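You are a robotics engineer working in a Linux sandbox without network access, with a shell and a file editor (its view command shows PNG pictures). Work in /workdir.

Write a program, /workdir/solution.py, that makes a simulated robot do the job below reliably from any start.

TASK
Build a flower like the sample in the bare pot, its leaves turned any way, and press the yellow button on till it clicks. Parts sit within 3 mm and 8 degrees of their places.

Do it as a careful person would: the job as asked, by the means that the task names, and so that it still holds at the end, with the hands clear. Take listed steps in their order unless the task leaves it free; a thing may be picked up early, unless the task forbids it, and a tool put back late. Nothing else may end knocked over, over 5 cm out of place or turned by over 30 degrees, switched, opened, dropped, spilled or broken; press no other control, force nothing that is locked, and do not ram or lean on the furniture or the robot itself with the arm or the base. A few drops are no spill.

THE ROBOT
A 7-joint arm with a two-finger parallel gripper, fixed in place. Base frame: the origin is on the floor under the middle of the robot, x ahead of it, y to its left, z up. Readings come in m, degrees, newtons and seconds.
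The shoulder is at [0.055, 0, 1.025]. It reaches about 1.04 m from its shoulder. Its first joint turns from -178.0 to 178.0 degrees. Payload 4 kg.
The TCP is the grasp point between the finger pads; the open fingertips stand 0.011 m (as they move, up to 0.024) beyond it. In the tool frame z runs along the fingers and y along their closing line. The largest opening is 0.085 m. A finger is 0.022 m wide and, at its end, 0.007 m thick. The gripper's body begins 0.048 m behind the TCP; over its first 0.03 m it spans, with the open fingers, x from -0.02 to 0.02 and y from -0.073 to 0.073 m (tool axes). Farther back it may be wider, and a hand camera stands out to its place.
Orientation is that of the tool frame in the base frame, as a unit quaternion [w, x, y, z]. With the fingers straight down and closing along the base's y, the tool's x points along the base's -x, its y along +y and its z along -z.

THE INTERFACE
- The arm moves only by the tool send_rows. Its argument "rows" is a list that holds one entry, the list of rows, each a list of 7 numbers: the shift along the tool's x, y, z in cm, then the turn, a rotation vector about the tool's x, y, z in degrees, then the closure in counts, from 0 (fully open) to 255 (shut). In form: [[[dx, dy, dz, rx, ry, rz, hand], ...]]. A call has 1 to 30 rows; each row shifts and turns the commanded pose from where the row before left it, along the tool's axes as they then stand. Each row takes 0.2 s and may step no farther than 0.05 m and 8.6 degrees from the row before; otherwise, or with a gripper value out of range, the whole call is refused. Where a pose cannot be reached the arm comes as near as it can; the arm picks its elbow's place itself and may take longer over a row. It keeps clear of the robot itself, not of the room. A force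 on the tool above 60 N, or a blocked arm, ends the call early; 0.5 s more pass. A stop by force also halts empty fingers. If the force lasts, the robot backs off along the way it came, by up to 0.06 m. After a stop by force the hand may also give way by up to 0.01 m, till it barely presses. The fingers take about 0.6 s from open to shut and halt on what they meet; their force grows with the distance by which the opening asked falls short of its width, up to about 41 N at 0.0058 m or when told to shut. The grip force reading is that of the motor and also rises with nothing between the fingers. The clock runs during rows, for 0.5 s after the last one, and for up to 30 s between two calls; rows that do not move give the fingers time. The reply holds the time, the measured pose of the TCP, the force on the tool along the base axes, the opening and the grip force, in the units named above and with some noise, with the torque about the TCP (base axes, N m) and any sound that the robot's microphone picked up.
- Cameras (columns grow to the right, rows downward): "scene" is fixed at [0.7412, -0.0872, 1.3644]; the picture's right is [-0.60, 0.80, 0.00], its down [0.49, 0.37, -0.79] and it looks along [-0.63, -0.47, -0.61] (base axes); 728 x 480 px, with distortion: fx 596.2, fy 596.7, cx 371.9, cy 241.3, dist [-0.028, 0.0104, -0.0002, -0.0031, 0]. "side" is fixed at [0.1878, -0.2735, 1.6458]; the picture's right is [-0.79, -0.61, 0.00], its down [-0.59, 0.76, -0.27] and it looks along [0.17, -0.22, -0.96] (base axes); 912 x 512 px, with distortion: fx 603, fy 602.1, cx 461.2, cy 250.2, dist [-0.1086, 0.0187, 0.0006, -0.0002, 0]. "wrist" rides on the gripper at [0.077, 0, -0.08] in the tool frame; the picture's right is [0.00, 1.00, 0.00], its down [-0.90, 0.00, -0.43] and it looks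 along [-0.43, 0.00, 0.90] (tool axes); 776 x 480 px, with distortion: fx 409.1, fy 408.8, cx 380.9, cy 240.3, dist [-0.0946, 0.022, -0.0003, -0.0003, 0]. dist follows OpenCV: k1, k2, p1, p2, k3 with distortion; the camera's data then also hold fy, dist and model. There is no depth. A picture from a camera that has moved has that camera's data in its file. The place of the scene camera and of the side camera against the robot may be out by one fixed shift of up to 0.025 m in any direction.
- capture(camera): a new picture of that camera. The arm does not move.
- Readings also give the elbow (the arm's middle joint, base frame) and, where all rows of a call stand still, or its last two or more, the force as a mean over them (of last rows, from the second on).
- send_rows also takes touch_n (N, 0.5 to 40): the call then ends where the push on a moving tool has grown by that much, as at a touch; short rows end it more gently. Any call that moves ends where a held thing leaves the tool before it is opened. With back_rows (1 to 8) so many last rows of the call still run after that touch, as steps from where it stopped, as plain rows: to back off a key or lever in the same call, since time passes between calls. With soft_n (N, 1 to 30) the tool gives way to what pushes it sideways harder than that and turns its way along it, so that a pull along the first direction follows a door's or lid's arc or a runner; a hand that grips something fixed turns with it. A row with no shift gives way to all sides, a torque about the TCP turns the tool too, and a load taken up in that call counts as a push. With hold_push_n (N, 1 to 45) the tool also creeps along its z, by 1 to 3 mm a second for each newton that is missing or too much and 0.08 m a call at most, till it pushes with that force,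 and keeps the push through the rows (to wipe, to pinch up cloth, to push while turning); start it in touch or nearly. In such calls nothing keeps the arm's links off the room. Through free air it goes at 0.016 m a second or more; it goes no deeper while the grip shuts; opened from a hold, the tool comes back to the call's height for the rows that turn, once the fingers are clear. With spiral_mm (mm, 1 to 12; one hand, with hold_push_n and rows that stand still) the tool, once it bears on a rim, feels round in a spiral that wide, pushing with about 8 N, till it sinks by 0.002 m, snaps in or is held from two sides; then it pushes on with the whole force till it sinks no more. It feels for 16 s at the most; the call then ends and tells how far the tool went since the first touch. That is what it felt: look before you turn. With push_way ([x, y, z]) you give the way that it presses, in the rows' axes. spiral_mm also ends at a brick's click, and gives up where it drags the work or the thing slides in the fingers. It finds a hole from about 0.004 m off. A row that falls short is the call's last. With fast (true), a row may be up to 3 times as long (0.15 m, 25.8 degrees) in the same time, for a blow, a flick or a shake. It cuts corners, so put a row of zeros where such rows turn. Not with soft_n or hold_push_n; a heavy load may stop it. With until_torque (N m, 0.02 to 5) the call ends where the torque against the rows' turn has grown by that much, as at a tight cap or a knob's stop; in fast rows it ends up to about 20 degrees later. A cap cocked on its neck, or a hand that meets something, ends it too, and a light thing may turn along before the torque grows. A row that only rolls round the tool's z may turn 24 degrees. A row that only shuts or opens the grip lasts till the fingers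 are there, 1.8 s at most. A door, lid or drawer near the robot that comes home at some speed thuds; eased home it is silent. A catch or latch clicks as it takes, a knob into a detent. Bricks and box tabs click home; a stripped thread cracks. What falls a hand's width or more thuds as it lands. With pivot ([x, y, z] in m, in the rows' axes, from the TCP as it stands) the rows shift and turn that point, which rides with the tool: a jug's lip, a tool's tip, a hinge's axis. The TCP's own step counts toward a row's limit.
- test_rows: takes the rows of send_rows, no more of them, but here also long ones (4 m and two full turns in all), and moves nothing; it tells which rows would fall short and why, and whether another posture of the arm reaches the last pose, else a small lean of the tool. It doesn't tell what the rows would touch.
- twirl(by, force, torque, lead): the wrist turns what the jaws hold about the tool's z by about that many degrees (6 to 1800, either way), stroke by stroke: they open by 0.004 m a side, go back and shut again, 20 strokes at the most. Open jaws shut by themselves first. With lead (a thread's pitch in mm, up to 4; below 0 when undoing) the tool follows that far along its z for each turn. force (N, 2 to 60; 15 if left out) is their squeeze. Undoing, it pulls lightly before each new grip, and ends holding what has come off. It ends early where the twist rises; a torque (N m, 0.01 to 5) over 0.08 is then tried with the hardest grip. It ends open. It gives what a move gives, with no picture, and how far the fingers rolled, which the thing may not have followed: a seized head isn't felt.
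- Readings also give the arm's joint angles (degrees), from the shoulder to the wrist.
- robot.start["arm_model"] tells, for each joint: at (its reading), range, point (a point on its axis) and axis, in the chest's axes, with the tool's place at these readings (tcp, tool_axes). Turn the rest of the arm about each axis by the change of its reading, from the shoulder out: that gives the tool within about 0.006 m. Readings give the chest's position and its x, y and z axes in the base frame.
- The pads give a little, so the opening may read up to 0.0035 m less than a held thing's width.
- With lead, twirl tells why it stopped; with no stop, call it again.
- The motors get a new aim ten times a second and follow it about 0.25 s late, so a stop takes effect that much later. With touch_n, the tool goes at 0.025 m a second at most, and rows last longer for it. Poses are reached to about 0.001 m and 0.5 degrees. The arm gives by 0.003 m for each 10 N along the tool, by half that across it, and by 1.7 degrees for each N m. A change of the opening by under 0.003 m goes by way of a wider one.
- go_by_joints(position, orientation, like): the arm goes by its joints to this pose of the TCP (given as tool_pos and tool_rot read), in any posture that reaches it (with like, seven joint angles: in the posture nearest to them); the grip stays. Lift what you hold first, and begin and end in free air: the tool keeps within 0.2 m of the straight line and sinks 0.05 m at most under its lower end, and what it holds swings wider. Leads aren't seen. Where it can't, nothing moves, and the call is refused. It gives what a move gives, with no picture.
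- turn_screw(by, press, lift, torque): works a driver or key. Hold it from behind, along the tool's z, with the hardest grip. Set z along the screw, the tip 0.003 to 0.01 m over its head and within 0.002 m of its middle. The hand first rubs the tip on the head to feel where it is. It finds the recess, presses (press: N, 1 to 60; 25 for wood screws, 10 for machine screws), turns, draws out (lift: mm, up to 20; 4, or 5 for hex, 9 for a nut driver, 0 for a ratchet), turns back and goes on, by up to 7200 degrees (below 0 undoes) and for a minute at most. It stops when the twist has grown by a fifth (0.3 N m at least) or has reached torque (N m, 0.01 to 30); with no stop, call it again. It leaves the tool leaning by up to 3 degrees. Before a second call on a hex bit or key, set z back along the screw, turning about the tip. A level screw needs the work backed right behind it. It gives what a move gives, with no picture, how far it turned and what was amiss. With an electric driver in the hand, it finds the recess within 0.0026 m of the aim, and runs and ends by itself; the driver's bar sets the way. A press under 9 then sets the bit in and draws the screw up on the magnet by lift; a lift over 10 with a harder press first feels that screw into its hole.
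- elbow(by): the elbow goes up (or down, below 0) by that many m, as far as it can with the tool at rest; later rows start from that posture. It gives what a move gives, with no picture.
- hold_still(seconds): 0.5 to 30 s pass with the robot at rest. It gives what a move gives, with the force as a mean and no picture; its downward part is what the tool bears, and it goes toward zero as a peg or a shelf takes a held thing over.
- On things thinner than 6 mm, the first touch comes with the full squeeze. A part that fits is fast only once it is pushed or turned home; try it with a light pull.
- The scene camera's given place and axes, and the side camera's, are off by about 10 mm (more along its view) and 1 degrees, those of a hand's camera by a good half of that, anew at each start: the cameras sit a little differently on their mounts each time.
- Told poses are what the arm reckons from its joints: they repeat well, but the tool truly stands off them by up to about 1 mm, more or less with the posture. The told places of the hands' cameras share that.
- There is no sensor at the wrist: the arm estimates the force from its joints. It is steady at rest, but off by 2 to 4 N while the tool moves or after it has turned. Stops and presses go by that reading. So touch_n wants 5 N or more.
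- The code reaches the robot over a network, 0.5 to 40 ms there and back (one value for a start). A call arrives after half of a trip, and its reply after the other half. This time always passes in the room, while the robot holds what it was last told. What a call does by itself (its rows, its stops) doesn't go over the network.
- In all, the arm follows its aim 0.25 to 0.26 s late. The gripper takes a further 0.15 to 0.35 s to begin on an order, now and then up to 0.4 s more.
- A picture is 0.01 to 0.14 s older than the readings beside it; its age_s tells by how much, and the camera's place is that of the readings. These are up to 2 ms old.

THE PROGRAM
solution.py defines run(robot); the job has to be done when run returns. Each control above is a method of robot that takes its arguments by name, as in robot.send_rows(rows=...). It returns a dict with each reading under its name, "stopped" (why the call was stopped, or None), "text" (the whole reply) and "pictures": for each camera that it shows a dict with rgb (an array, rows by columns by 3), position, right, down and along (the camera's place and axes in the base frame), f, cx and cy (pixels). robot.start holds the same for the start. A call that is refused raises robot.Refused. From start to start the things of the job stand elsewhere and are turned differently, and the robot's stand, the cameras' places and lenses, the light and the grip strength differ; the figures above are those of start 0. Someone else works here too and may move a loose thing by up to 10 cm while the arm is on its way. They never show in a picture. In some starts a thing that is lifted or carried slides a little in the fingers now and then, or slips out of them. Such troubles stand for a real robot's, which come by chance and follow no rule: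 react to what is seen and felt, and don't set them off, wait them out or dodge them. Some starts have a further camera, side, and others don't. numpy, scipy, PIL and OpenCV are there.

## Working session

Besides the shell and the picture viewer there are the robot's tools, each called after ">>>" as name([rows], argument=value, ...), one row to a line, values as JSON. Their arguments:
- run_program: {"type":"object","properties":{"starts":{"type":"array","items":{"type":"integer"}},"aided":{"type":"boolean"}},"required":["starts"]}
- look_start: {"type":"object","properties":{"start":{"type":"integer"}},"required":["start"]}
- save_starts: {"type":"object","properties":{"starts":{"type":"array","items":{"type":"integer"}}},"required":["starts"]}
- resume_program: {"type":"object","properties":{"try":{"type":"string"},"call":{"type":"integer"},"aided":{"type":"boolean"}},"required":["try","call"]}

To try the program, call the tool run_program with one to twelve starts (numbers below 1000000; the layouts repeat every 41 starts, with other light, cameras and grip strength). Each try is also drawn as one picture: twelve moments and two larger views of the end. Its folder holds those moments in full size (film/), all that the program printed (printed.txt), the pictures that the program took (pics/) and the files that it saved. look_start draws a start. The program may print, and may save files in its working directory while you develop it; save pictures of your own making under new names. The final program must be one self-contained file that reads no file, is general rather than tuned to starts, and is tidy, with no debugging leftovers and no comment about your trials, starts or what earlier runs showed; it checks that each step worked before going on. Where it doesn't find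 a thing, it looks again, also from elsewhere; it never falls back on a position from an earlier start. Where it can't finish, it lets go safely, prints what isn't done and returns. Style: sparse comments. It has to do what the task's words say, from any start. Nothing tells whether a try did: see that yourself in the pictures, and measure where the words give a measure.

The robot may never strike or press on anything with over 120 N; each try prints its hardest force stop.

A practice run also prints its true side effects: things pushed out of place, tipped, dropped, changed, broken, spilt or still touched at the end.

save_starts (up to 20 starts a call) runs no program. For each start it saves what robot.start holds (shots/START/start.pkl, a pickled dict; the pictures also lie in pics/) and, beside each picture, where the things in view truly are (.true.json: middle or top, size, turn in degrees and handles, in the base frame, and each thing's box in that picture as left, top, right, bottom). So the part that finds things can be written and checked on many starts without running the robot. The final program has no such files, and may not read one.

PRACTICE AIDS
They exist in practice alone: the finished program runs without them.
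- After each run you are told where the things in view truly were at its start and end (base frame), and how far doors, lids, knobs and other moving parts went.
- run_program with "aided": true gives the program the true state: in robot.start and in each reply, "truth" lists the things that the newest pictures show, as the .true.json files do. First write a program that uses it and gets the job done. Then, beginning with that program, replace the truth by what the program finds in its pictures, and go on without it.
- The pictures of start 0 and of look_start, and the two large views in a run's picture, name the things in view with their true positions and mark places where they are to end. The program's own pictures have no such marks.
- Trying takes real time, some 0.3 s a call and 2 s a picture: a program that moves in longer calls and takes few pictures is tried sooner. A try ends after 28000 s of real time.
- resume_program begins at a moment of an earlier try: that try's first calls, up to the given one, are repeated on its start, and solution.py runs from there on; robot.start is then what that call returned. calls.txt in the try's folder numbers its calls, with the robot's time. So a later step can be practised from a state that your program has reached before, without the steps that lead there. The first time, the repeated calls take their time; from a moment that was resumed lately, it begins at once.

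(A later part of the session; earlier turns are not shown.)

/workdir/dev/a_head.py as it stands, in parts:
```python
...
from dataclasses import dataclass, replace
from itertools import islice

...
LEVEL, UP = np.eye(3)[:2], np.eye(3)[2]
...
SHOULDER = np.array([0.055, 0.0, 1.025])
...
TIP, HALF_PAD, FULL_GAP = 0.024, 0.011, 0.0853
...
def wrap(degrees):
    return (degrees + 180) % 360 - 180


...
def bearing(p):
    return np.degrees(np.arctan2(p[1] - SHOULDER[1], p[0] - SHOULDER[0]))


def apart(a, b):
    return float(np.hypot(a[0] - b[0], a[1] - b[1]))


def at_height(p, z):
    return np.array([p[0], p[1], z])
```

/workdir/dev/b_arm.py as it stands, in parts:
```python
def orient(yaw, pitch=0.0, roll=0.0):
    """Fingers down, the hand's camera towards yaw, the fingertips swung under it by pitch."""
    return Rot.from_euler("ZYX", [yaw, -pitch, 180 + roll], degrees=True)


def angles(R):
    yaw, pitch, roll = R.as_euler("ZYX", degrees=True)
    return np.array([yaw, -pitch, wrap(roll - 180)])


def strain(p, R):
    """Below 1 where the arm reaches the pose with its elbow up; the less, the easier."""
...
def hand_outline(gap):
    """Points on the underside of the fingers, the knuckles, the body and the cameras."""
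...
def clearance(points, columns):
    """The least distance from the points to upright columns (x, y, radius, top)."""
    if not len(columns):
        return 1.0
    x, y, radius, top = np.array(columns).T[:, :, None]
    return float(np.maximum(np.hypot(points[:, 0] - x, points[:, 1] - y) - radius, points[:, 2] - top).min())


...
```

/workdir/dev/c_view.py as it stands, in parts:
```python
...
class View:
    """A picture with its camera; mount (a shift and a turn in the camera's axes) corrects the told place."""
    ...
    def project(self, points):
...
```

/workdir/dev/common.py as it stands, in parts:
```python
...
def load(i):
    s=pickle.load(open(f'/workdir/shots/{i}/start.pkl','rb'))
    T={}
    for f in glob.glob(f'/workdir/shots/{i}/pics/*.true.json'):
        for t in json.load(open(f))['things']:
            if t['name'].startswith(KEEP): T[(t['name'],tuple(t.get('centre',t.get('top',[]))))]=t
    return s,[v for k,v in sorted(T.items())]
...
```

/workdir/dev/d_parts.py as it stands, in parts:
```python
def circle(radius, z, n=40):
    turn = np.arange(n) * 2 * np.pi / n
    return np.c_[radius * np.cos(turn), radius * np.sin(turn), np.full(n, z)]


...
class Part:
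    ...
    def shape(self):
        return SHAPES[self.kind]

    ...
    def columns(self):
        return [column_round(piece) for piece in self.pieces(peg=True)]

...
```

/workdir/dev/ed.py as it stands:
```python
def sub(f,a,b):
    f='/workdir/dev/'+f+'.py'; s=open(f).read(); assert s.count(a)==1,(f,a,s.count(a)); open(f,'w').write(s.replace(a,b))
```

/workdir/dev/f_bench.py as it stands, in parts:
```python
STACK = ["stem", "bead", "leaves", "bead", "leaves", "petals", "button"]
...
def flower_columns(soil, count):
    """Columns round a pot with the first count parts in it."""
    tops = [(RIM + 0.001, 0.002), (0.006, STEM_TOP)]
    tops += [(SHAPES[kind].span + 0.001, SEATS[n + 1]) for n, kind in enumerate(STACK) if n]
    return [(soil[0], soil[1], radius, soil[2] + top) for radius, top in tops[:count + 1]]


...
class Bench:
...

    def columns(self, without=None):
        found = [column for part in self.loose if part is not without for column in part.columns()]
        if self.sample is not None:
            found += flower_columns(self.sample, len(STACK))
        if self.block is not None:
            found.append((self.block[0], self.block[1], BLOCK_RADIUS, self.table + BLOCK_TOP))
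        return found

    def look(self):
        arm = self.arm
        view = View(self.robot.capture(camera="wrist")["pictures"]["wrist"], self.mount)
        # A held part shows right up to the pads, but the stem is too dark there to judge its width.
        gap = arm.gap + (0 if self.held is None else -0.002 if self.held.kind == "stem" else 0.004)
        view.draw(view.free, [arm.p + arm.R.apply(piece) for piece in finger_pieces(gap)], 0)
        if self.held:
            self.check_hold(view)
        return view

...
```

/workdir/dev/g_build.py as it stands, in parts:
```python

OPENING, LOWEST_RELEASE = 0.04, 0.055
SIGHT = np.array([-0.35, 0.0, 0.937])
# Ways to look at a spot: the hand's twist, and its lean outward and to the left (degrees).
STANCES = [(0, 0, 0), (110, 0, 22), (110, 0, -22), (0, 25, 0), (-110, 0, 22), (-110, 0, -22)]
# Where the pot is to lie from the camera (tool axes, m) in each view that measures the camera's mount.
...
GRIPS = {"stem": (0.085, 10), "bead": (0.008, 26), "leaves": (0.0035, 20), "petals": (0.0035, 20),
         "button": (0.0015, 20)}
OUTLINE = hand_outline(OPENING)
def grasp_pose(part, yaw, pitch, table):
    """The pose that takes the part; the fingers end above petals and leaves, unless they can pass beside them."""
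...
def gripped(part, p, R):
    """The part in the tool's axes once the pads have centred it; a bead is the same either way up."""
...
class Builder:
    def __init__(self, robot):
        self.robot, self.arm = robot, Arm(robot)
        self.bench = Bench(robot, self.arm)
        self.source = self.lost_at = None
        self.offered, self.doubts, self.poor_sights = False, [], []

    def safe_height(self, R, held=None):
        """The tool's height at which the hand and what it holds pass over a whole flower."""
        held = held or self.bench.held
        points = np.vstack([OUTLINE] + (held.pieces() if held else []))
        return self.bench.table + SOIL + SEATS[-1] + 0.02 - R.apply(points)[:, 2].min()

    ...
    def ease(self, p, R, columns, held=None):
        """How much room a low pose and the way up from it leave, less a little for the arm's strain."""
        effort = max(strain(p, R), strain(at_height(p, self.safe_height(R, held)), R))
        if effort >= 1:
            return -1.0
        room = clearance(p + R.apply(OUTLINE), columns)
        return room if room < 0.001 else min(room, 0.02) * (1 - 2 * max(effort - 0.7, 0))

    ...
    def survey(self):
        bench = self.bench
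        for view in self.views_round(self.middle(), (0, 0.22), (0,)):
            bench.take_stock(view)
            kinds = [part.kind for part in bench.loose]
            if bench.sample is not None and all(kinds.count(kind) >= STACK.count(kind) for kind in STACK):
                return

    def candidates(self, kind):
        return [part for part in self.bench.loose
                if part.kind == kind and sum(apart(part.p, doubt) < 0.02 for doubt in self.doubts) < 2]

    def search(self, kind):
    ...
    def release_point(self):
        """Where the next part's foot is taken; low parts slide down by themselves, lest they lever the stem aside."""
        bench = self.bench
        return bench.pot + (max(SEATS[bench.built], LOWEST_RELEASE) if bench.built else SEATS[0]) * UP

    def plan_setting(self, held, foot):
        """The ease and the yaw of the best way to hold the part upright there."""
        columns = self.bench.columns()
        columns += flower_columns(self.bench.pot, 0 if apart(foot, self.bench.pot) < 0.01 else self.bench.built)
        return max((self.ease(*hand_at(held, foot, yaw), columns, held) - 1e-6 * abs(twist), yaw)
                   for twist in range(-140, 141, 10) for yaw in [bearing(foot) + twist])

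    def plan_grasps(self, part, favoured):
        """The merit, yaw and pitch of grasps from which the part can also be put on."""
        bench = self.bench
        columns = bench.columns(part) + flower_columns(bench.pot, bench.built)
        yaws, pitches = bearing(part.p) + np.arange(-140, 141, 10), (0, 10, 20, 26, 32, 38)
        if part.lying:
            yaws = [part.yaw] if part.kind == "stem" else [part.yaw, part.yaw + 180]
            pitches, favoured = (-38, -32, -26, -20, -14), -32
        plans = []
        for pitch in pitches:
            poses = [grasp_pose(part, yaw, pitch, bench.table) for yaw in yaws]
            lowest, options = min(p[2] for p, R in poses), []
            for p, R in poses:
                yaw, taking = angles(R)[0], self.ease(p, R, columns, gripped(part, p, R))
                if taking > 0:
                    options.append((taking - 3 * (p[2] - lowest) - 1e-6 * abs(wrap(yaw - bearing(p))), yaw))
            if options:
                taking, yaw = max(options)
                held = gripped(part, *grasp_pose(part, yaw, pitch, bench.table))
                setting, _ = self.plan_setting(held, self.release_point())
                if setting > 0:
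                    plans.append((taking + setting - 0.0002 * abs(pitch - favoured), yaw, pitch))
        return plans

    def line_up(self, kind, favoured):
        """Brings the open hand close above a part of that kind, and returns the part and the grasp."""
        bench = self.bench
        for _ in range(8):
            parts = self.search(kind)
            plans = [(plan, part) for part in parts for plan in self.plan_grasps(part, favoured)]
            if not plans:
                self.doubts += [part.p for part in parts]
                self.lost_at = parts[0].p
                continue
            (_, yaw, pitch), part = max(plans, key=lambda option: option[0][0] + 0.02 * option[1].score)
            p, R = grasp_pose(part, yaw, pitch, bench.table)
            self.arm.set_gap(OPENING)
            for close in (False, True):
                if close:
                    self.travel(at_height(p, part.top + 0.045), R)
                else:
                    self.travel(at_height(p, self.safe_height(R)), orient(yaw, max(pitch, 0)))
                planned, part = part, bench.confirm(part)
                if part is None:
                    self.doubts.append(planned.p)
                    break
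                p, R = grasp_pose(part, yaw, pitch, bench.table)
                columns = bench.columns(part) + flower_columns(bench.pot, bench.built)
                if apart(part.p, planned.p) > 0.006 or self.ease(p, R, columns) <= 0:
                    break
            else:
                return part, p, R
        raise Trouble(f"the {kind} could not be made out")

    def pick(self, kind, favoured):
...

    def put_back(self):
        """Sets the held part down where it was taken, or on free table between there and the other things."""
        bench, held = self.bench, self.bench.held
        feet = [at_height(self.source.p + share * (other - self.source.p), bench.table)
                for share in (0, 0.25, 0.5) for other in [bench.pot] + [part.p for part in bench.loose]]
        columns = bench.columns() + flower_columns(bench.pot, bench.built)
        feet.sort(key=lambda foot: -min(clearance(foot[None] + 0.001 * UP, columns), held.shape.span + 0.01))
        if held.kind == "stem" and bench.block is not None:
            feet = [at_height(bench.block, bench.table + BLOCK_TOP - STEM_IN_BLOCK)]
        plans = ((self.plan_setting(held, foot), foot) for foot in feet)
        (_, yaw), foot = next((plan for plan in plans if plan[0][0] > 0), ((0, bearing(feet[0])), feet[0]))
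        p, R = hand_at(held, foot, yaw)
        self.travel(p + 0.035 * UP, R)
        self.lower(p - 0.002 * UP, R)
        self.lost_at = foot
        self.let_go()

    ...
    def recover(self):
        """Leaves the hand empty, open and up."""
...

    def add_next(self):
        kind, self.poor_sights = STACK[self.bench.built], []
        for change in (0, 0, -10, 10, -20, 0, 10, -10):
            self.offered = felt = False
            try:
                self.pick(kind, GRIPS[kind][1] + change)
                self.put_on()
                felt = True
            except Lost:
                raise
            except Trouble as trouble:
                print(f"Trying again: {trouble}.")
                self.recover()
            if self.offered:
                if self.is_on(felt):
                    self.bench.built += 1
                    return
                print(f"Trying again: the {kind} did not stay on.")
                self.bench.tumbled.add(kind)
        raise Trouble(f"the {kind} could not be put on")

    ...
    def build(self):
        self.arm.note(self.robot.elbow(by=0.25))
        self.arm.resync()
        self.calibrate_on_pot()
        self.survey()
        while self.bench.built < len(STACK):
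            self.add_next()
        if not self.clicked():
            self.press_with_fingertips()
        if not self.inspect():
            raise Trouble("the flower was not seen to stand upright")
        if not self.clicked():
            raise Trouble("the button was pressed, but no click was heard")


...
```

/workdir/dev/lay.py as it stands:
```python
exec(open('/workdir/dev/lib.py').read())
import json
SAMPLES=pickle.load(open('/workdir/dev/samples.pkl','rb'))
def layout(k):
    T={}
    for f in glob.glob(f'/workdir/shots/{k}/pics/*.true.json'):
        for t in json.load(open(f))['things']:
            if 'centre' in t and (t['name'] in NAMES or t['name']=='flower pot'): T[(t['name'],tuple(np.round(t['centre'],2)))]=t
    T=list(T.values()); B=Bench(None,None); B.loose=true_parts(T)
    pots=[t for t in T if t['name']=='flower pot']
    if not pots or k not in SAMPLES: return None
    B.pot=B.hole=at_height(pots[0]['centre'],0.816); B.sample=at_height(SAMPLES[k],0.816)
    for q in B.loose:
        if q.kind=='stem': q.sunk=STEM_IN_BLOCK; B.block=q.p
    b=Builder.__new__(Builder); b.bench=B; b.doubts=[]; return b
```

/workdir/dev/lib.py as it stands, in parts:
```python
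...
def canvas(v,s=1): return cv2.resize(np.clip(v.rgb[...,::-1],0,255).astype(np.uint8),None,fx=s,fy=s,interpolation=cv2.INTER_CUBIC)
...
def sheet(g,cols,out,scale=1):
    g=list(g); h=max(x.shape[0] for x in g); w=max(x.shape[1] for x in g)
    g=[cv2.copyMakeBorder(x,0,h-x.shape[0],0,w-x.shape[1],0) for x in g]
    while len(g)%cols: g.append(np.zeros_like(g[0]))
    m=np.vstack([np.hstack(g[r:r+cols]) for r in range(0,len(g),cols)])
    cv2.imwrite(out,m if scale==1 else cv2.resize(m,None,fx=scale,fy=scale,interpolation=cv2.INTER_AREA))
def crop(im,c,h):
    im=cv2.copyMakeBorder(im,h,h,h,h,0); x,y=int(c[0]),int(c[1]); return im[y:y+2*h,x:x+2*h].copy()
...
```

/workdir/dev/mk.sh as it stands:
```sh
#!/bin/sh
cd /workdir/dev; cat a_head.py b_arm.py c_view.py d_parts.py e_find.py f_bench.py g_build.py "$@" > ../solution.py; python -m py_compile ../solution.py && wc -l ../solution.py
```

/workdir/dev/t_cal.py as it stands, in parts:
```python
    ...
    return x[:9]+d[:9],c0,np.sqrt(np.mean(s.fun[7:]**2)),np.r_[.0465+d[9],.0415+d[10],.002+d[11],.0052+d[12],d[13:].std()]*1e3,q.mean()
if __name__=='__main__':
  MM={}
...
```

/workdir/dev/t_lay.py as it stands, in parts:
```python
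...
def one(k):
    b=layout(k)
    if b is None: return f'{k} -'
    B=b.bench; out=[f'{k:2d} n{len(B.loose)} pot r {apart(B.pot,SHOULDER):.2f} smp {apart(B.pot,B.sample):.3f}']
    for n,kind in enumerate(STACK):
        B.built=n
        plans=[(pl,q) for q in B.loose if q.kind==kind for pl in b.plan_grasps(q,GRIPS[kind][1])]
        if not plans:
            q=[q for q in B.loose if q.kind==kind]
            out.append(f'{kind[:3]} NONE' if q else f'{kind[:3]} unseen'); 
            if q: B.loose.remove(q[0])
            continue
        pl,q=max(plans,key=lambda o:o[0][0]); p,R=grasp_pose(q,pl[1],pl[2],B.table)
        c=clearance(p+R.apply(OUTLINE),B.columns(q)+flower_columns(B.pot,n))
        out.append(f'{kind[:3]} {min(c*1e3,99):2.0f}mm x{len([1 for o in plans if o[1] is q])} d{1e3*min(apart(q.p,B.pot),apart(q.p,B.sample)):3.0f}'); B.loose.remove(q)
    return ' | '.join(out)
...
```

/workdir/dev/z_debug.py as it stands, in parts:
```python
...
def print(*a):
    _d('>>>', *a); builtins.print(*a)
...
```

```bash
cd /workdir; cat > dev/t_wide.py <<'E'
exec(open('/workdir/dev/lay.py').read())
def best(b,q,built,pitches,rolls,gap,up):
    B=b.bench; cols=B.columns(q)+flower_columns(B.pot,built); O=hand_outline(gap); res=[]
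    cols=[c for c in cols if apart(c,q.p)<0.3]
    for pitch in pitches:
      for roll in rolls:
        for t in range(-140,141,10):
            yaw=bearing(q.p)+t; p,R=grasp_pose(q,yaw,pitch,B.table); p=p+up*UP
            if roll:
                tip=p+R.apply([0,0,TIP-0.006]); R=orient(angles(R)[0],pitch,roll); p=tip-R.apply([0,0,TIP-0.006])
            e=max(strain(p,R),strain(at_height(p,b.safe_height(R,gripped(q,p,R))),R))
            if e<1: res.append((round(1e3*clearance(p+R.apply(O),cols),1),pitch,roll,t,round(float(e),2)))
    return max(res) if res else None
for k,kind,n in ((4,'bead',3),(6,'bead',3),(1,'bead',3),(11,'button',6),(19,'petals',5),(30,'bead',3)):
    b=layout(k); B=b.bench
    q=min([q for q in B.loose if q.kind==kind],key=lambda q:min(apart(q.p,B.pot),apart(q.p,B.sample)))
    keep=list(B.loose); up=0.006*(kind=='bead'); g=2*q.shape.radius+0.009
    print(k,kind,'r',round(apart(q.p,SHOULDER),2))
    for built in (0,1,n):
        print('  built',built,'now',best(b,q,built,(0,10,20,26,32,38),(0,),0.04,0),'fine',best(b,q,built,range(0,40,5),(0,),0.04,0),'neg',best(b,q,built,range(-30,40,5),(0,),0.04,0),
          'narrow+up',best(b,q,built,range(-30,40,5),(0,),g,up),'roll',best(b,q,built,range(-30,40,5),(-10,0,10),0.04,0),flush=True)
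E
OMP_NUM_THREADS=1 python dev/t_wide.py
```

```text
4 bead r 0.69
  built 0 now (12.9, 10, 0, 30, 0.75) fine (14.3, 5, 0, 30, 0.97) neg (14.3, 5, 0, 30, 0.97) narrow+up (14.3, 5, 0, 30, 1.0) roll (15.9, 0, -10, 30, 0.93)
  built 1 now (0.3, 10, 0, 30, 0.75) fine (9.5, 5, 0, 30, 0.97) neg (9.5, 5, 0, 30, 0.97) narrow+up (9.5, 5, 0, 30, 1.0) roll (15.9, 0, -10, 30, 0.93)
  built 3 now (0.3, 10, 0, 30, 0.75) fine (9.5, 5, 0, 30, 0.97) neg (9.5, 5, 0, 30, 0.97) narrow+up (9.5, 5, 0, 30, 1.0) roll (15.9, 0, -10, 30, 0.93)
6 bead r 0.65
  built 0 now (5.1, 26, 0, -40, 0.53) fine (5.7, 25, 0, -40, 0.51) neg (11.7, -15, 0, 140, 0.9) narrow+up (11.7, -15, 0, 140, 0.9) roll (11.7, -15, 0, 140, 0.9)
  built 1 now (-2.6, 20, 0, -10, 0.34) fine (-1.9, 25, 0, -60, 0.62) neg (-1.9, 25, 0, -60, 0.62) narrow+up (-1.5, -10, 0, 110, 0.7) roll (2.6, -15, 10, 120, 0.89)
  built 3 now (-3.0, 20, 0, -40, 0.43) fine (-3.0, 20, 0, -40, 0.43) neg (-2.1, -15, 0, 120, 0.76) narrow+up (-1.8, 15, 0, -40, 0.37) roll (0.8, 0, -10, 0, 0.79)
1 bead r 0.7
  built 0 now (11.6, 10, 0, 50, 0.95) fine (11.6, 15, 0, 60, 0.9) neg (11.6, 15, 0, 60, 0.9) narrow+up (11.6, 15, 0, 60, 0.92) roll (18.2, 10, 10, -110, 0.95)
  built 1 now (5.3, 38, 0, -70, 0.71) fine (4.6, 35, 0, -70, 0.72) neg (4.6, 35, 0, -70, 0.72) narrow+up (7.3, 35, 0, -70, 0.74) roll (18.2, -10, -10, 70, 0.95)
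  built 3 now (5.3, 38, 0, -70, 0.71) fine (4.6, 35, 0, -70, 0.72) neg (4.6, 35, 0, -70, 0.72) narrow+up (7.3, 35, 0, -70, 0.74) roll (18.2, -10, -10, 70, 0.95)
11 button r 0.63
  built 0 now (29.1, 0, 0, -110, 0.73) fine (29.1, 0, 0, -110, 0.73) neg (29.1, 0, 0, -110, 0.73) narrow+up (29.1, 0, 0, -110, 0.73) roll (29.1, 0, 0, -110, 0.73)
  built 1 now (14.2, 0, 0, 30, 0.6) fine (14.2, 0, 0, 30, 0.6) neg (15.9, -5, 0, 30, 0.82) narrow+up (16.0, -5, 0, 30, 0.82) roll (22.3, 0, 10, 40, 0.95)
  built 6 now (2.0, 10, 0, -70, 0.54) fine (2.6, 5, 0, -70, 0.52) neg (4.3, -10, 0, 40, 0.98) narrow+up (4.3, -10, 0, 40, 0.98) roll (7.4, -5, -10, 20, 0.67)
19 petals r 0.83
  built 0 now (7.2, 38, 0, 40, 0.97) fine (1.0, 35, 0, 30, 0.87) neg (1.0, 35, 0, 30, 0.87) narrow+up (1.0, 35, 0, 30, 0.87) roll (7.1, 35, 10, 20, 0.98)
  built 1 now (7.2, 38, 0, 40, 0.97) fine (1.0, 35, 0, 30, 0.87) neg (1.0, 35, 0, 30, 0.87) narrow+up (1.0, 35, 0, 30, 0.87) roll (7.1, 35, 10, 20, 0.98)
  built 5 now (7.2, 38, 0, 40, 0.97) fine (1.0, 35, 0, 30, 0.87) neg (1.0, 35, 0, 30, 0.87) narrow+up (1.0, 35, 0, 30, 0.87) roll (7.1, 35, 10, 20, 0.98)
30 bead r 0.63
  built 0 now (17.2, 26, 0, -20, 0.7) fine (17.4, 25, 0, -20, 0.65) neg (24.2, -10, 0, 140, 0.91) narrow+up (25.2, -10, 0, 140, 0.91) roll (24.2, -10, 0, 140, 0.91)
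  built 1 now (11.5, 10, 0, -60, 0.47) fine (11.9, 5, 0, -60, 0.5) neg (13.0, -5, 0, 120, 0.79) narrow+up (14.0, 5, 0, -60, 0.52) roll (18.2, -10, 10, 130, 0.82)
  built 3 now (11.0, 0, 0, 120, 0.8) fine (11.8, 5, 0, -60, 0.5) neg (11.8, 5, 0, -60, 0.5) narrow+up (11.8, 5, 0, -60, 0.52) roll (14.4, 0, -10, 20, 0.45)
```

```bash
cd /workdir; sed -n 34,125p dev/e_find.py; sed -n 1,75p dev/c_view.py
```

```text
def resting(kind, table, tumbled=False):
    """The ways in which a part may rest on the table, as (height of its middle, turn, length hidden)."""
    shape = SHAPES[kind]
    yaws = range(0, 360 // shape.blades, 12) if shape.blades else [0]
    if kind == "stem":
        ways = [(table + BLOCK_TOP - STEM_IN_BLOCK + shape.height / 2, Rot.identity(), STEM_IN_BLOCK)]
    else:
        ways = [(table + shape.height / 2, Rot.from_euler("z", yaw, True), 0.0) for yaw in yaws]
    if tumbled and kind in ("stem", "bead"):
        yaws = range(0, 180, 4 if kind == "stem" else 20)
        ways += [(table + shape.radius, Rot.from_euler("ZY", [yaw, 90], True), 0.0) for yaw in yaws]
    return ways


def find_parts(view, table, kinds, tumbled=()):
    """The parts that rest in clear view; each is then marked as not free."""
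    found = []
    for colour in {SHAPES[kind].colour for kind in kinds}:
        _, labels, stats, _ = cv2.connectedComponentsWithStats((view.colour[colour] * view.free > 0.5).astype(np.uint8))
        for label in 1 + np.flatnonzero(stats[1:, 4] > 80):
            blob = np.argwhere(labels == label)[:, ::-1]
            while len(blob) > 80:
                part = explain(view, blob, table, [kind for kind in kinds if SHAPES[kind].colour == colour], tumbled)
                if part is None:
                    break
                found.append(part)
                view.draw(view.free, part.pieces(peg=True), 0, grow=1)
                left = view.free[blob[:, 1], blob[:, 0]] > 0.5
                blob = blob[left & ~left.all()]
    return found


def explain(view, blob, table, kinds, tumbled):
    """The part that best accounts for a blob of its colour."""
    middle = (blob.min(0) + blob.max(0)) / 2
    ray = view.on_plane(middle, table) - view.eye
    area = len(blob) * (np.linalg.norm(ray) / view.focus[0]) ** 2
    if unit(ray)[2] > -STEEP or not 2e-4 < area < 0.012:
        return None
    reach = int(np.ptp(blob, axis=0).max() / 2) + 4
    best, most = None, 0.0
    for kind in kinds:
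        needed = 0.65 if SHAPES[kind].blades else 0.9
        tries = [match(view, Part(kind, view.on_plane(middle, z), R, sunk), reach, needed)
                 for z, R, sunk in resting(kind, table, kind in tumbled)]
        tries = [match(view, part, 4, needed) for part in sorted(tries, key=lambda part: -part.score)[:3]]
        for rough in [part for part in tries if part.score > 0.52]:
            part, cover = fit_resting(view, rough), np.zeros_like(view.free)
            view.draw(cover, part.pieces(), 1)
            merit = rough.score + part.score + cover[blob[:, 1], blob[:, 0]].mean()
            if part.score > 0.68 and merit > most:
                best, most = part, merit
    return best


def find_rims(view, table):
    """The middles of the soil in clay pots, with how clearly their rims show, the clearest first."""
    pitch, half = 0.0015, 300
    steps = pitch * np.arange(-half, half + 1)
    origin = view.on_plane(view.middle, table + SOIL + 0.002)
    points = origin + np.stack([*np.meshgrid(steps, steps), np.zeros((len(steps),) * 2)], -1)
    pixels = view.project(points)
    red = np.clip(view.sample(view.colour["red"], pixels), 0.1, 0.65)
    red = (red - cv2.GaussianBlur(red, (0, 0), 3)) * view.shows(points)
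    r = np.hypot(*np.meshgrid(steps[half - 32:half + 33], steps[half - 32:half + 33]))
    ring = (np.abs(r - (RIM + RIM_INSIDE) / 2) < 0.0018).astype(np.float32)
    score = cv2.filter2D(np.clip(red / 0.06, -1, 1).astype(np.float32), -1, ring / ring.sum())
    rims = []
    for _ in range(3):
        _, best, _, (x, y) = cv2.minMaxLoc(score)
        cv2.circle(score, (x, y), int(1.8 * RIM / pitch), 0, -1)
        rims.append((points[y, x] - 0.002 * UP, best))
    return rims


def shifted(edges, centre, moves):
    """The edges' points after each of the moves (a shift, and a turn about the centre)."""
    turns = Rot.from_rotvec(moves[:, 3:]).as_matrix()
    return centre + moves[:, None, :3] + (edges[:, :3] - centre) @ turns.transpose(0, 2, 1)


def evidence(view, part, moves=np.zeros((1, 6))):
    """For each move of the part, how well the picture shows its edges with its colour inside."""
    edges = part.edges(view)
    if len(edges) < 12:
        return np.zeros(len(moves))
    edges = edges[::len(edges) // 120 + 1]
    pixels = view.project(shifted(edges, part.p, moves))
    normals = view.normals(edges[:, :3], edges[:, 3:6])
    outer, inner = (edges[:, 6] * (view.sample(view.colour[part.shape.colour], pixels + side * normals) - 0.5)
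                    for side in (2.0, -2.0))


def ramp(x, low, high):
    return np.clip((x - low) / (high - low), 0, 1)


class View:
    """A picture with its camera; mount (a shift and a turn in the camera's axes) corrects the told place."""

    def __init__(self, picture, mount=np.zeros(6)):
        self.told = np.array(picture["position"]), np.array([picture[k] for k in ("right", "down", "along")])
        self.focus = np.array([picture["f"], picture.get("fy", picture["f"])])
        self.middle = np.array([picture["cx"], picture["cy"]])
        self.dist = np.array(picture.get("dist", np.zeros(5)), float)
        self.rgb = cv2.GaussianBlur(picture["rgb"].astype(np.float32), (0, 0), 0.7)
        self.size = np.array(self.rgb.shape[1::-1])
        self.free = np.ones(self.rgb.shape[:2], np.float32)
        r, g, b = cv2.split(np.log(self.rgb + 8))
        red, blue = r - g, b - g
        self.colour = {"red": red,
                       "green": ramp(-red, 0.0, 0.25) * ramp(-blue, 0.03, 0.15),
                       "pink": ramp(blue, -0.14, 0.0) * ramp(red, 0.05, 0.15),
                       "yellow": ramp(-blue - red, 0.25, 0.6) * ramp(red, -0.2, -0.05)}
        self.remount(mount)

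    def remount(self, mount):
        eye, axes = self.told
        self.eye = eye + mount[:3] @ axes
        self.axes = Rot.from_rotvec(mount[3:]).as_matrix().T @ axes

    def project(self, points):
        q = (points - self.eye) @ self.axes.T
        depth = np.maximum(q[..., 2], 1e-3)
        x, y = np.clip(q[..., 0] / depth, -1.6, 1.6), np.clip(q[..., 1] / depth, -1.6, 1.6)
        k1, k2, p1, p2, k3 = self.dist
        r2 = x * x + y * y
        scale = 1 + r2 * (k1 + r2 * (k2 + r2 * k3))
        return np.stack([x * scale + 2 * p1 * x * y + p2 * (r2 + 2 * x * x),
                         y * scale + 2 * p2 * x * y + p1 * (r2 + 2 * y * y)], -1) * self.focus + self.middle

    def on_plane(self, pixels, z):
        flat = ((np.asarray(pixels, float) - self.middle) / self.focus).reshape(-1, 1, 2)
        rays = np.c_[cv2.undistortPoints(flat, np.eye(3), self.dist)[:, 0], np.ones(len(flat))] @ self.axes
        points = self.eye + rays * (z - self.eye[2]) / np.minimum(rays[:, 2:], -1e-3)
        return points.reshape(np.shape(pixels)[:-1] + (3,))

    def within(self, pixels, margin=3):
        return np.all((pixels > margin) & (pixels < self.size - margin), -1)

    def sample(self, image, pixels):
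        flat = pixels.reshape(-1, 2)
        grid = np.resize(flat, (len(flat) // 1000 + 1, 1000, 2)).astype(np.float32)
        values = cv2.remap(image, grid, None, cv2.INTER_LINEAR, borderMode=cv2.BORDER_REPLICATE)
        return values.reshape((-1,) + image.shape[2:])[:len(flat)].reshape(pixels.shape[:-1] + image.shape[2:])

    def shows(self, points):
        pixels = self.project(points)
        return self.within(pixels) & (self.sample(self.free, pixels) > 0.5)

    def draw(self, image, pieces, value, corner=(0, 0), grow=0):
        """Fills the outlines of convex pieces."""
        for piece in pieces:
            hull = cv2.convexHull(np.round(16 * (self.project(piece) - corner)).astype(np.int32))
            cv2.fillConvexPoly(image, hull, value, shift=4)
            if grow:
                cv2.polylines(image, [hull], True, value, 2 * grow, shift=4)

    def normals(self, points, tangents):
        along = unit(self.project(points + 1e-4 * tangents) - self.project(points) + 1e-9)
        return along[..., ::-1] * [1, -1]

    def contrast(self, pixels, normals, reach=1.3):
        """From 0 to 1: how clearly an edge runs through each pixel, across its normal."""
        a, b = (self.sample(self.rgb, pixels + side * reach * normals) for side in (1, -1))
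        step = np.linalg.norm(a - b, axis=-1) / ((a + b).mean(-1) / 2 + 25)
```

```bash
cd /workdir; cp dev/g_build.py dev/g_build_028.txt; python - <<'E'
exec(open('/workdir/dev/ed.py').read())
sub('a_head',"from itertools import islice","from itertools import combinations, islice")
sub('g_build',"OPENING, LOWEST_RELEASE = 0.04, 0.055\n","OPENING, LOWEST_RELEASE = 0.04, 0.055\n# The outlines of the hand and the flowers are generous; this much of them is given up when nothing else fits.\nLEEWAY = 0.004\n")
sub('g_build',"self.offered, self.doubts, self.poor_sights = False, [], []","self.offered, self.leeway, self.doubts, self.poor_sights = False, 0.0, [], []")
sub('g_build',"room = clearance(p + R.apply(OUTLINE), columns)\n","room = clearance(p + R.apply(OUTLINE), columns) + self.leeway\n")
s=open('/workdir/dev/g_build.py').read()
a=s.index("    def plan_grasps(");b=s.index("            p, R = grasp_pose(part, yaw, pitch, bench.table)\n            self.arm.set_gap")
s=s[:a]+'''    def ways_to_take(self, part, built):
        """For each pitch, the ease and the yaw of the best grasp while so many parts are in the pot."""
        bench = self.bench
        columns = bench.columns(part) + flower_columns(bench.pot, built)
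        yaws, pitches = bearing(part.p) + np.arange(-140, 141, 10), (0, 5, 10, 20, 26, 32, 38)
        if part.lying:
            yaws, pitches = [part.yaw] if part.kind == "stem" else [part.yaw, part.yaw + 180], range(-38, -13, 6)
        for pitch in pitches:
            poses = [grasp_pose(part, yaw, pitch, bench.table) for yaw in yaws]
            lowest, options = min(p[2] for p, R in poses), []
            for p, R in poses:
                yaw, taking = angles(R)[0], self.ease(p, R, columns, gripped(part, p, R))
                if taking > 0:
                    options.append((taking - 3 * (p[2] - lowest) - 1e-6 * abs(wrap(yaw - bearing(p))), yaw, pitch))
            if options:
                yield max(options)

    def plan_grasps(self, part, favoured):
        """The merit, yaw and pitch of grasps; if it is the part's turn, of those with which it can be put on."""
        bench, plans = self.bench, []
        for taking, yaw, pitch in self.ways_to_take(part, bench.built):
            held = gripped(part, *grasp_pose(part, yaw, pitch, bench.table))
            setting = self.plan_setting(held, self.release_point())[0] if part.kind == STACK[bench.built] else 0.02
            if setting > 0:
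                plans.append((taking + setting - 0.0002 * abs(pitch - (-32 if part.lying else favoured)), yaw, pitch))
        return plans

    def cramped(self, part):
        """Whether the growing flower will take away the room that the hand needs for the part."""
        last_turn = max(n for n, kind in enumerate(STACK) if kind == part.kind)
        if last_turn <= self.bench.built or apart(part.p, self.bench.pot) > 0.17:
            return False
        now, then = (max(self.ways_to_take(part, built), default=[0.0])[0] for built in (self.bench.built, last_turn))
        return then < min(0.005, 0.7 * now)

    def line_up(self, kind, favoured):
        """Brings the open hand close above a part of that kind, a cramped one first; returns it and the grasp."""
        bench = self.bench
        for _ in range(8):
            parts = self.search(kind)
            ranks = [0.02 * part.score + self.cramped(part) for part in parts]
            plans = [(rank + merit, yaw, pitch, part)
                     for rank, part in zip(ranks, parts) for merit, yaw, pitch in self.plan_grasps(part, favoured)]
            if not plans:
                self.doubts += [part.p for part in parts]
                self.lost_at, self.leeway = parts[0].p, LEEWAY
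                continue
            _, yaw, pitch, part = max(plans, key=lambda plan: plan[0])
'''+s[b:]
a=s.index("    def put_back(");b=s.index('        if held.kind == "stem" and bench.block is not None:')
s=s[:a]+'''    def free_spots(self, span):
        """Where the held part was taken and points halfway between things; those with room and off the pots first."""
        bench = self.bench
        things = [self.source.p, bench.pot] + [part.p for part in bench.loose]
        spots = things[:1] + [(a + b) / 2 for a, b in combinations(things, 2)]
        columns = bench.columns() + flower_columns(bench.pot, bench.built)
        pots = [soil for soil in (bench.pot, bench.sample) if soil is not None]
        return sorted((at_height(spot, bench.table) for spot in spots),
                      key=lambda spot: (-min(clearance(spot[None], columns), span + 0.02),
                                        -min([0.14] + [apart(spot, soil) for soil in pots])))

    def put_back(self):
        bench, held = self.bench, self.bench.held
        feet = self.free_spots(held.shape.span)
'''+s[b:]
open('/workdir/dev/g_build.py','w').write(s)
sub('g_build','''    def add_next(self):
        kind, self.poor_sights = STACK[self.bench.built], []
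''','''    def make_room(self):
        """Sets cramped parts aside while the pot is still bare."""
        bench = self.bench
        for kind in 2 * STACK[1:]:
            if not any(map(self.cramped, self.candidates(kind))):
                continue
            try:
                self.pick(kind, GRIPS[kind][1])
                self.put_back()
            except Trouble as trouble:
                print(f"While making room: {trouble}.")
                self.recover()
            self.search(kind)
            if len(self.candidates(kind)) < STACK.count(kind):
                bench.tumbled.add(kind)

    def add_next(self):
        kind, self.leeway, self.poor_sights = STACK[self.bench.built], 0.0, []
''')
sub('g_build','''        self.survey()
''','''        self.survey()
        self.make_room()
''')
E
sed -i 's/b.doubts=\[\]; return b/b.doubts=[]; b.leeway=0.0; return b/' dev/lay.py
cat > dev/t_room.py <<'E'
exec(open('/workdir/dev/lay.py').read())
from multiprocessing import Pool
def play(b):
    B=b.bench; out=[]; spots=[]
    for kind in 2*STACK[1:]:
        c=[q for q in B.loose if q.kind==kind and b.cramped(q)]
        if c:
            q=c[0]; _,yaw,pitch=max(b.plan_grasps(q,GRIPS[kind][1])); p,R=grasp_pose(q,yaw,pitch,B.table); h=gripped(q,p,R)
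            room=clearance(p+R.apply(OUTLINE),B.columns(q)+flower_columns(B.pot,0)); B.loose.remove(q); b.source=q
            foot=next(f for f in b.free_spots(q.shape.span) if b.plan_setting(h,f)[0]>0)
            out.append(f'[aside {kind} {1e3*room:.0f}mm p{pitch} -> {foot[:2].round(3)} d{1e3*min(apart(foot,B.pot),apart(foot,B.sample)):.0f} clr{1e3*clearance(foot[None],B.columns()):.0f}]'); spots.append(foot)
            B.loose.append(replace(q,p=at_height(foot,q.p[2])))
    worst=1
    for n,kind in enumerate(STACK):
        B.built=n
        for b.leeway in (0,LEEWAY):
            parts=[q for q in B.loose if q.kind==kind]
            plans=[(pl[0]+r,pl,q) for q in parts for r in [b.cramped(q)] for pl in b.plan_grasps(q,GRIPS[kind][1])]
            if plans: break
        if not plans: out.append(f'{kind[:3]} NONE'); B.loose.remove(parts[0]); worst=-1; continue
        _,pl,q=max(plans,key=lambda o:o[0]); p,R=grasp_pose(q,pl[1],pl[2],B.table)
        c=clearance(p+R.apply(OUTLINE),B.columns(q)+flower_columns(B.pot,n)); worst=min(worst,c)
        out.append(f'{kind[:3]} {min(c*1e3,99):2.0f} p{pl[2]}'+'*'*(b.leeway>0)); B.loose.remove(q)
    return worst,' | '.join(out),spots
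def one(k):
    b=layout(k); t=time.process_time()
    if b is None: return f'{k} -'
    w,s,_=play(b); return f'{k:2d} {time.process_time()-t:3.0f}s '+s if w<0.012 or 'aside' in s else f'{k} ok {1e3*w:.0f}'
if __name__=='__main__':
  with Pool(2) as P:
    for s in P.map(one,range(41)): print(s, end='\n' if len(s)>12 else '; ')
E
OMP_NUM_THREADS=1 python dev/t_room.py
```

```text
0 ok 19;  1   7s ste 65 p10 | bea 19 p5 | lea 20 p20 | bea  5 p38 | lea 88 p5 | pet 28 p32 | but 29 p20
2 ok 16; 3 ok 21;  4  11s [aside bead 13mm p10 -> [ 0.324 -0.432] d174 clr31] | ste 65 p10 | bea 42 p26 | lea 22 p20 | bea 19 p10 | lea 29 p10 | pet 21 p20 | but 18 p10
5 ok 12;  6   8s [aside bead 5mm p26 -> [ 0.395 -0.224] d187 clr39] | ste 65 p10 | bea 34 p26 | lea 63 p20 | bea 20 p10 | lea 15 p5 | pet 28 p20 | but 43 p10
7 ok 17; 8 -; 9 ok 22; 10   5s ste 54 p10 | bea 37 p26 | lea 19 p20 | bea 12 p20 | lea 28 p20 | pet 35 p26 | but 38 p20
11   4s [aside button 20mm p5 -> [0.51  0.055] d206 clr35] | ste 65 p10 | bea 39 p10 | lea 97 p10 | bea 31 p10 | lea 30 p5 | pet 22 p20 | but 39 p20
12 ok 18; 13 ok 21; 14 ok 12; 15 ok 17; 16 ok 15; 17   4s ste 65 p10 | bea 20 p10 | lea 17 p5 | bea 63 p5 | lea 84 p0 | pet 22 p20 | but 11 p20
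18 ok 15; 19   7s ste 40 p10 | bea 20 p26 | lea 19 p5 | bea 34 p20 | lea 28 p20 | pet  7 p38 | but 40 p20
20 ok 19; 21   9s ste 62 p10 | bea 27 p20 | lea 26 p10 | bea 12 p26 | lea 21 p0 | pet 25 p20 | but 10 p38
22 ok 19; 23 ok 18; 24 ok 21; 25 ok 17; 26 ok 25; 27 ok 21; 28 ok 18; 29 ok 19; 30  10s ste 65 p10 | bea 22 p26 | lea 31 p5 | bea 12 p5 | lea 19 p0 | pet 26 p20 | but 21 p20
31 ok 20; 32 ok 20; 33 ok 19; 34 ok 15; 35 ok 18; 36   6s [aside button 22mm p5 -> [0.588 0.032] d157 clr57] | ste 65 p20 | bea 26 p20 | lea 40 p10 | bea 21 p20 | lea 18 p20 | pet 40 p20 | but 43 p20
37 ok 18; 38 ok 12; 39 ok 27; 40 ok 18; 
```

```bash
cd /workdir; python - <<'E'
exec(open('/workdir/dev/ed.py').read())
sub('f_bench','''    def columns(self, without=None):
        found = [column for part in self.loose if part is not without for column in part.columns()]
''','''    def columns(self, without=None, kinds=STACK):
        found = [column for part in self.loose if part is not without and part.kind in kinds
                 for column in part.columns()]
''')
sub('g_build',"columns = bench.columns(part) + flower_columns(bench.pot, built)","columns = bench.columns(part, STACK[built:]) + flower_columns(bench.pot, built)")
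E
OMP_NUM_THREADS=1 python dev/t_room.py | grep -o "[0-9]*  *[0-9]*s \[aside.*"
cat > dev/t_spots.py <<'E'
exec(open('/workdir/dev/lay.py').read())
g=[]
for k in range(41):
    b=layout(k)
    if b is None: continue
    B=b.bench; S=pickle.load(open(f'/workdir/shots/{k}/start.pkl','rb')); v=View(S['pictures']['scene']); im=canvas(v)
    things=[B.pot]+[q.p for q in B.loose]; cols=B.columns()+flower_columns(B.pot,0)
    P=np.array([at_height((a+c)/2,B.table) for a,c in combinations(things,2)])
    P=np.array([p for p in P if clearance(p[None],cols)>0.03 and min(apart(p,B.pot),apart(p,B.sample))>0.135])
    px=v.project(np.array([at_height(t,B.table) for t in things])); c=(px.min(0)+px.max(0))/2
    for q in (v.project(P) if len(P) else []): cv2.circle(im,tuple(q.astype(int).tolist()),4,(255,0,0),-1)
    im=cv2.resize(crop(im,c,190)[50:-50],None,fx=.72,fy=.72,interpolation=cv2.INTER_AREA); cv2.putText(im,f'{k} n{len(P)}',(3,14),0,.5,(255,255,255),2); g.append(im)
sheet(g,7,'/workdir/view/spots.png')
E
python dev/t_spots.py
```

```text
4  12s [aside bead 13mm p10 -> [ 0.324 -0.432] d174 clr31] | ste 65 p10 | bea 42 p26 | lea 22 p20 | bea 19 p10 | lea 29 p10 | pet 21 p20 | but 18 p10
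6  14s [aside bead 5mm p26 -> [ 0.395 -0.224] d187 clr39] | ste 65 p10 | bea 34 p26 | lea 63 p20 | bea 20 p10 | lea 15 p5 | pet 28 p20 | but 43 p10
11   6s [aside button 20mm p5 -> [0.51  0.055] d206 clr35] | ste 65 p10 | bea 39 p10 | lea 97 p10 | bea 31 p10 | lea 30 p5 | pet 22 p20 | but 39 p20
```

View /workdir/view/spots.png

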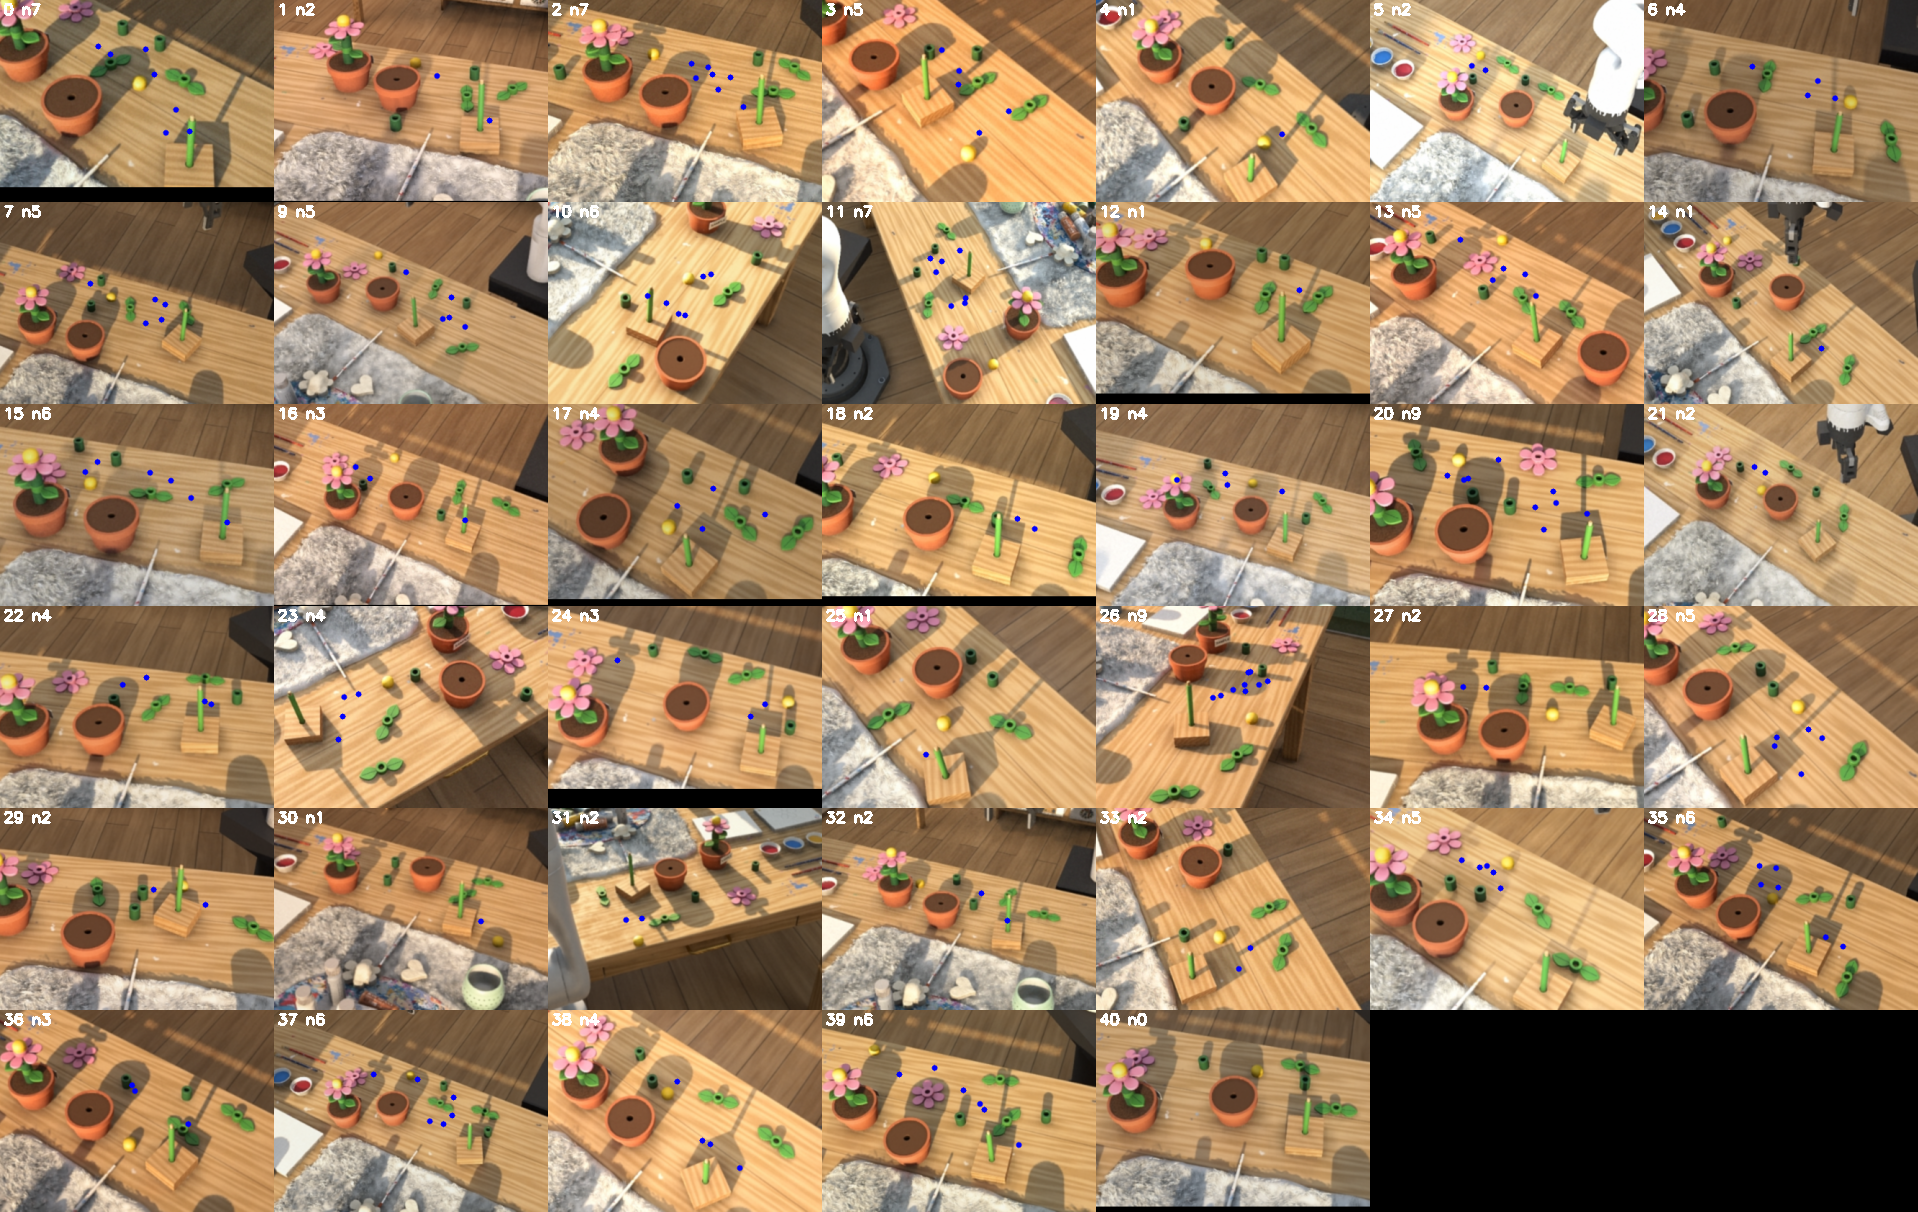

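```bash
cd /workdir; python - <<'E'
exec(open('/workdir/dev/ed.py').read())
sub('g_build','''        """Where the held part was taken and points halfway between things; those with room and off the pots first."""''','''        """Where the held part was taken, and points between things; those with room and off the pots first."""''')
sub('g_build',"spots = things[:1] + [(a + b) / 2 for a, b in combinations(things, 2)]","spots = things[:1] + [a + share * (b - a) for a, b in combinations(things, 2) for share in (0.5, 0.35, 0.65)]")
E
dev/mk.sh z_debug.py; awk 'length>120' solution.py | grep -v "_d(\|_wrap\|_NAMES\|flat\|_LOG\|_T\[" | head
```

```text
1506 ../solution.py
```

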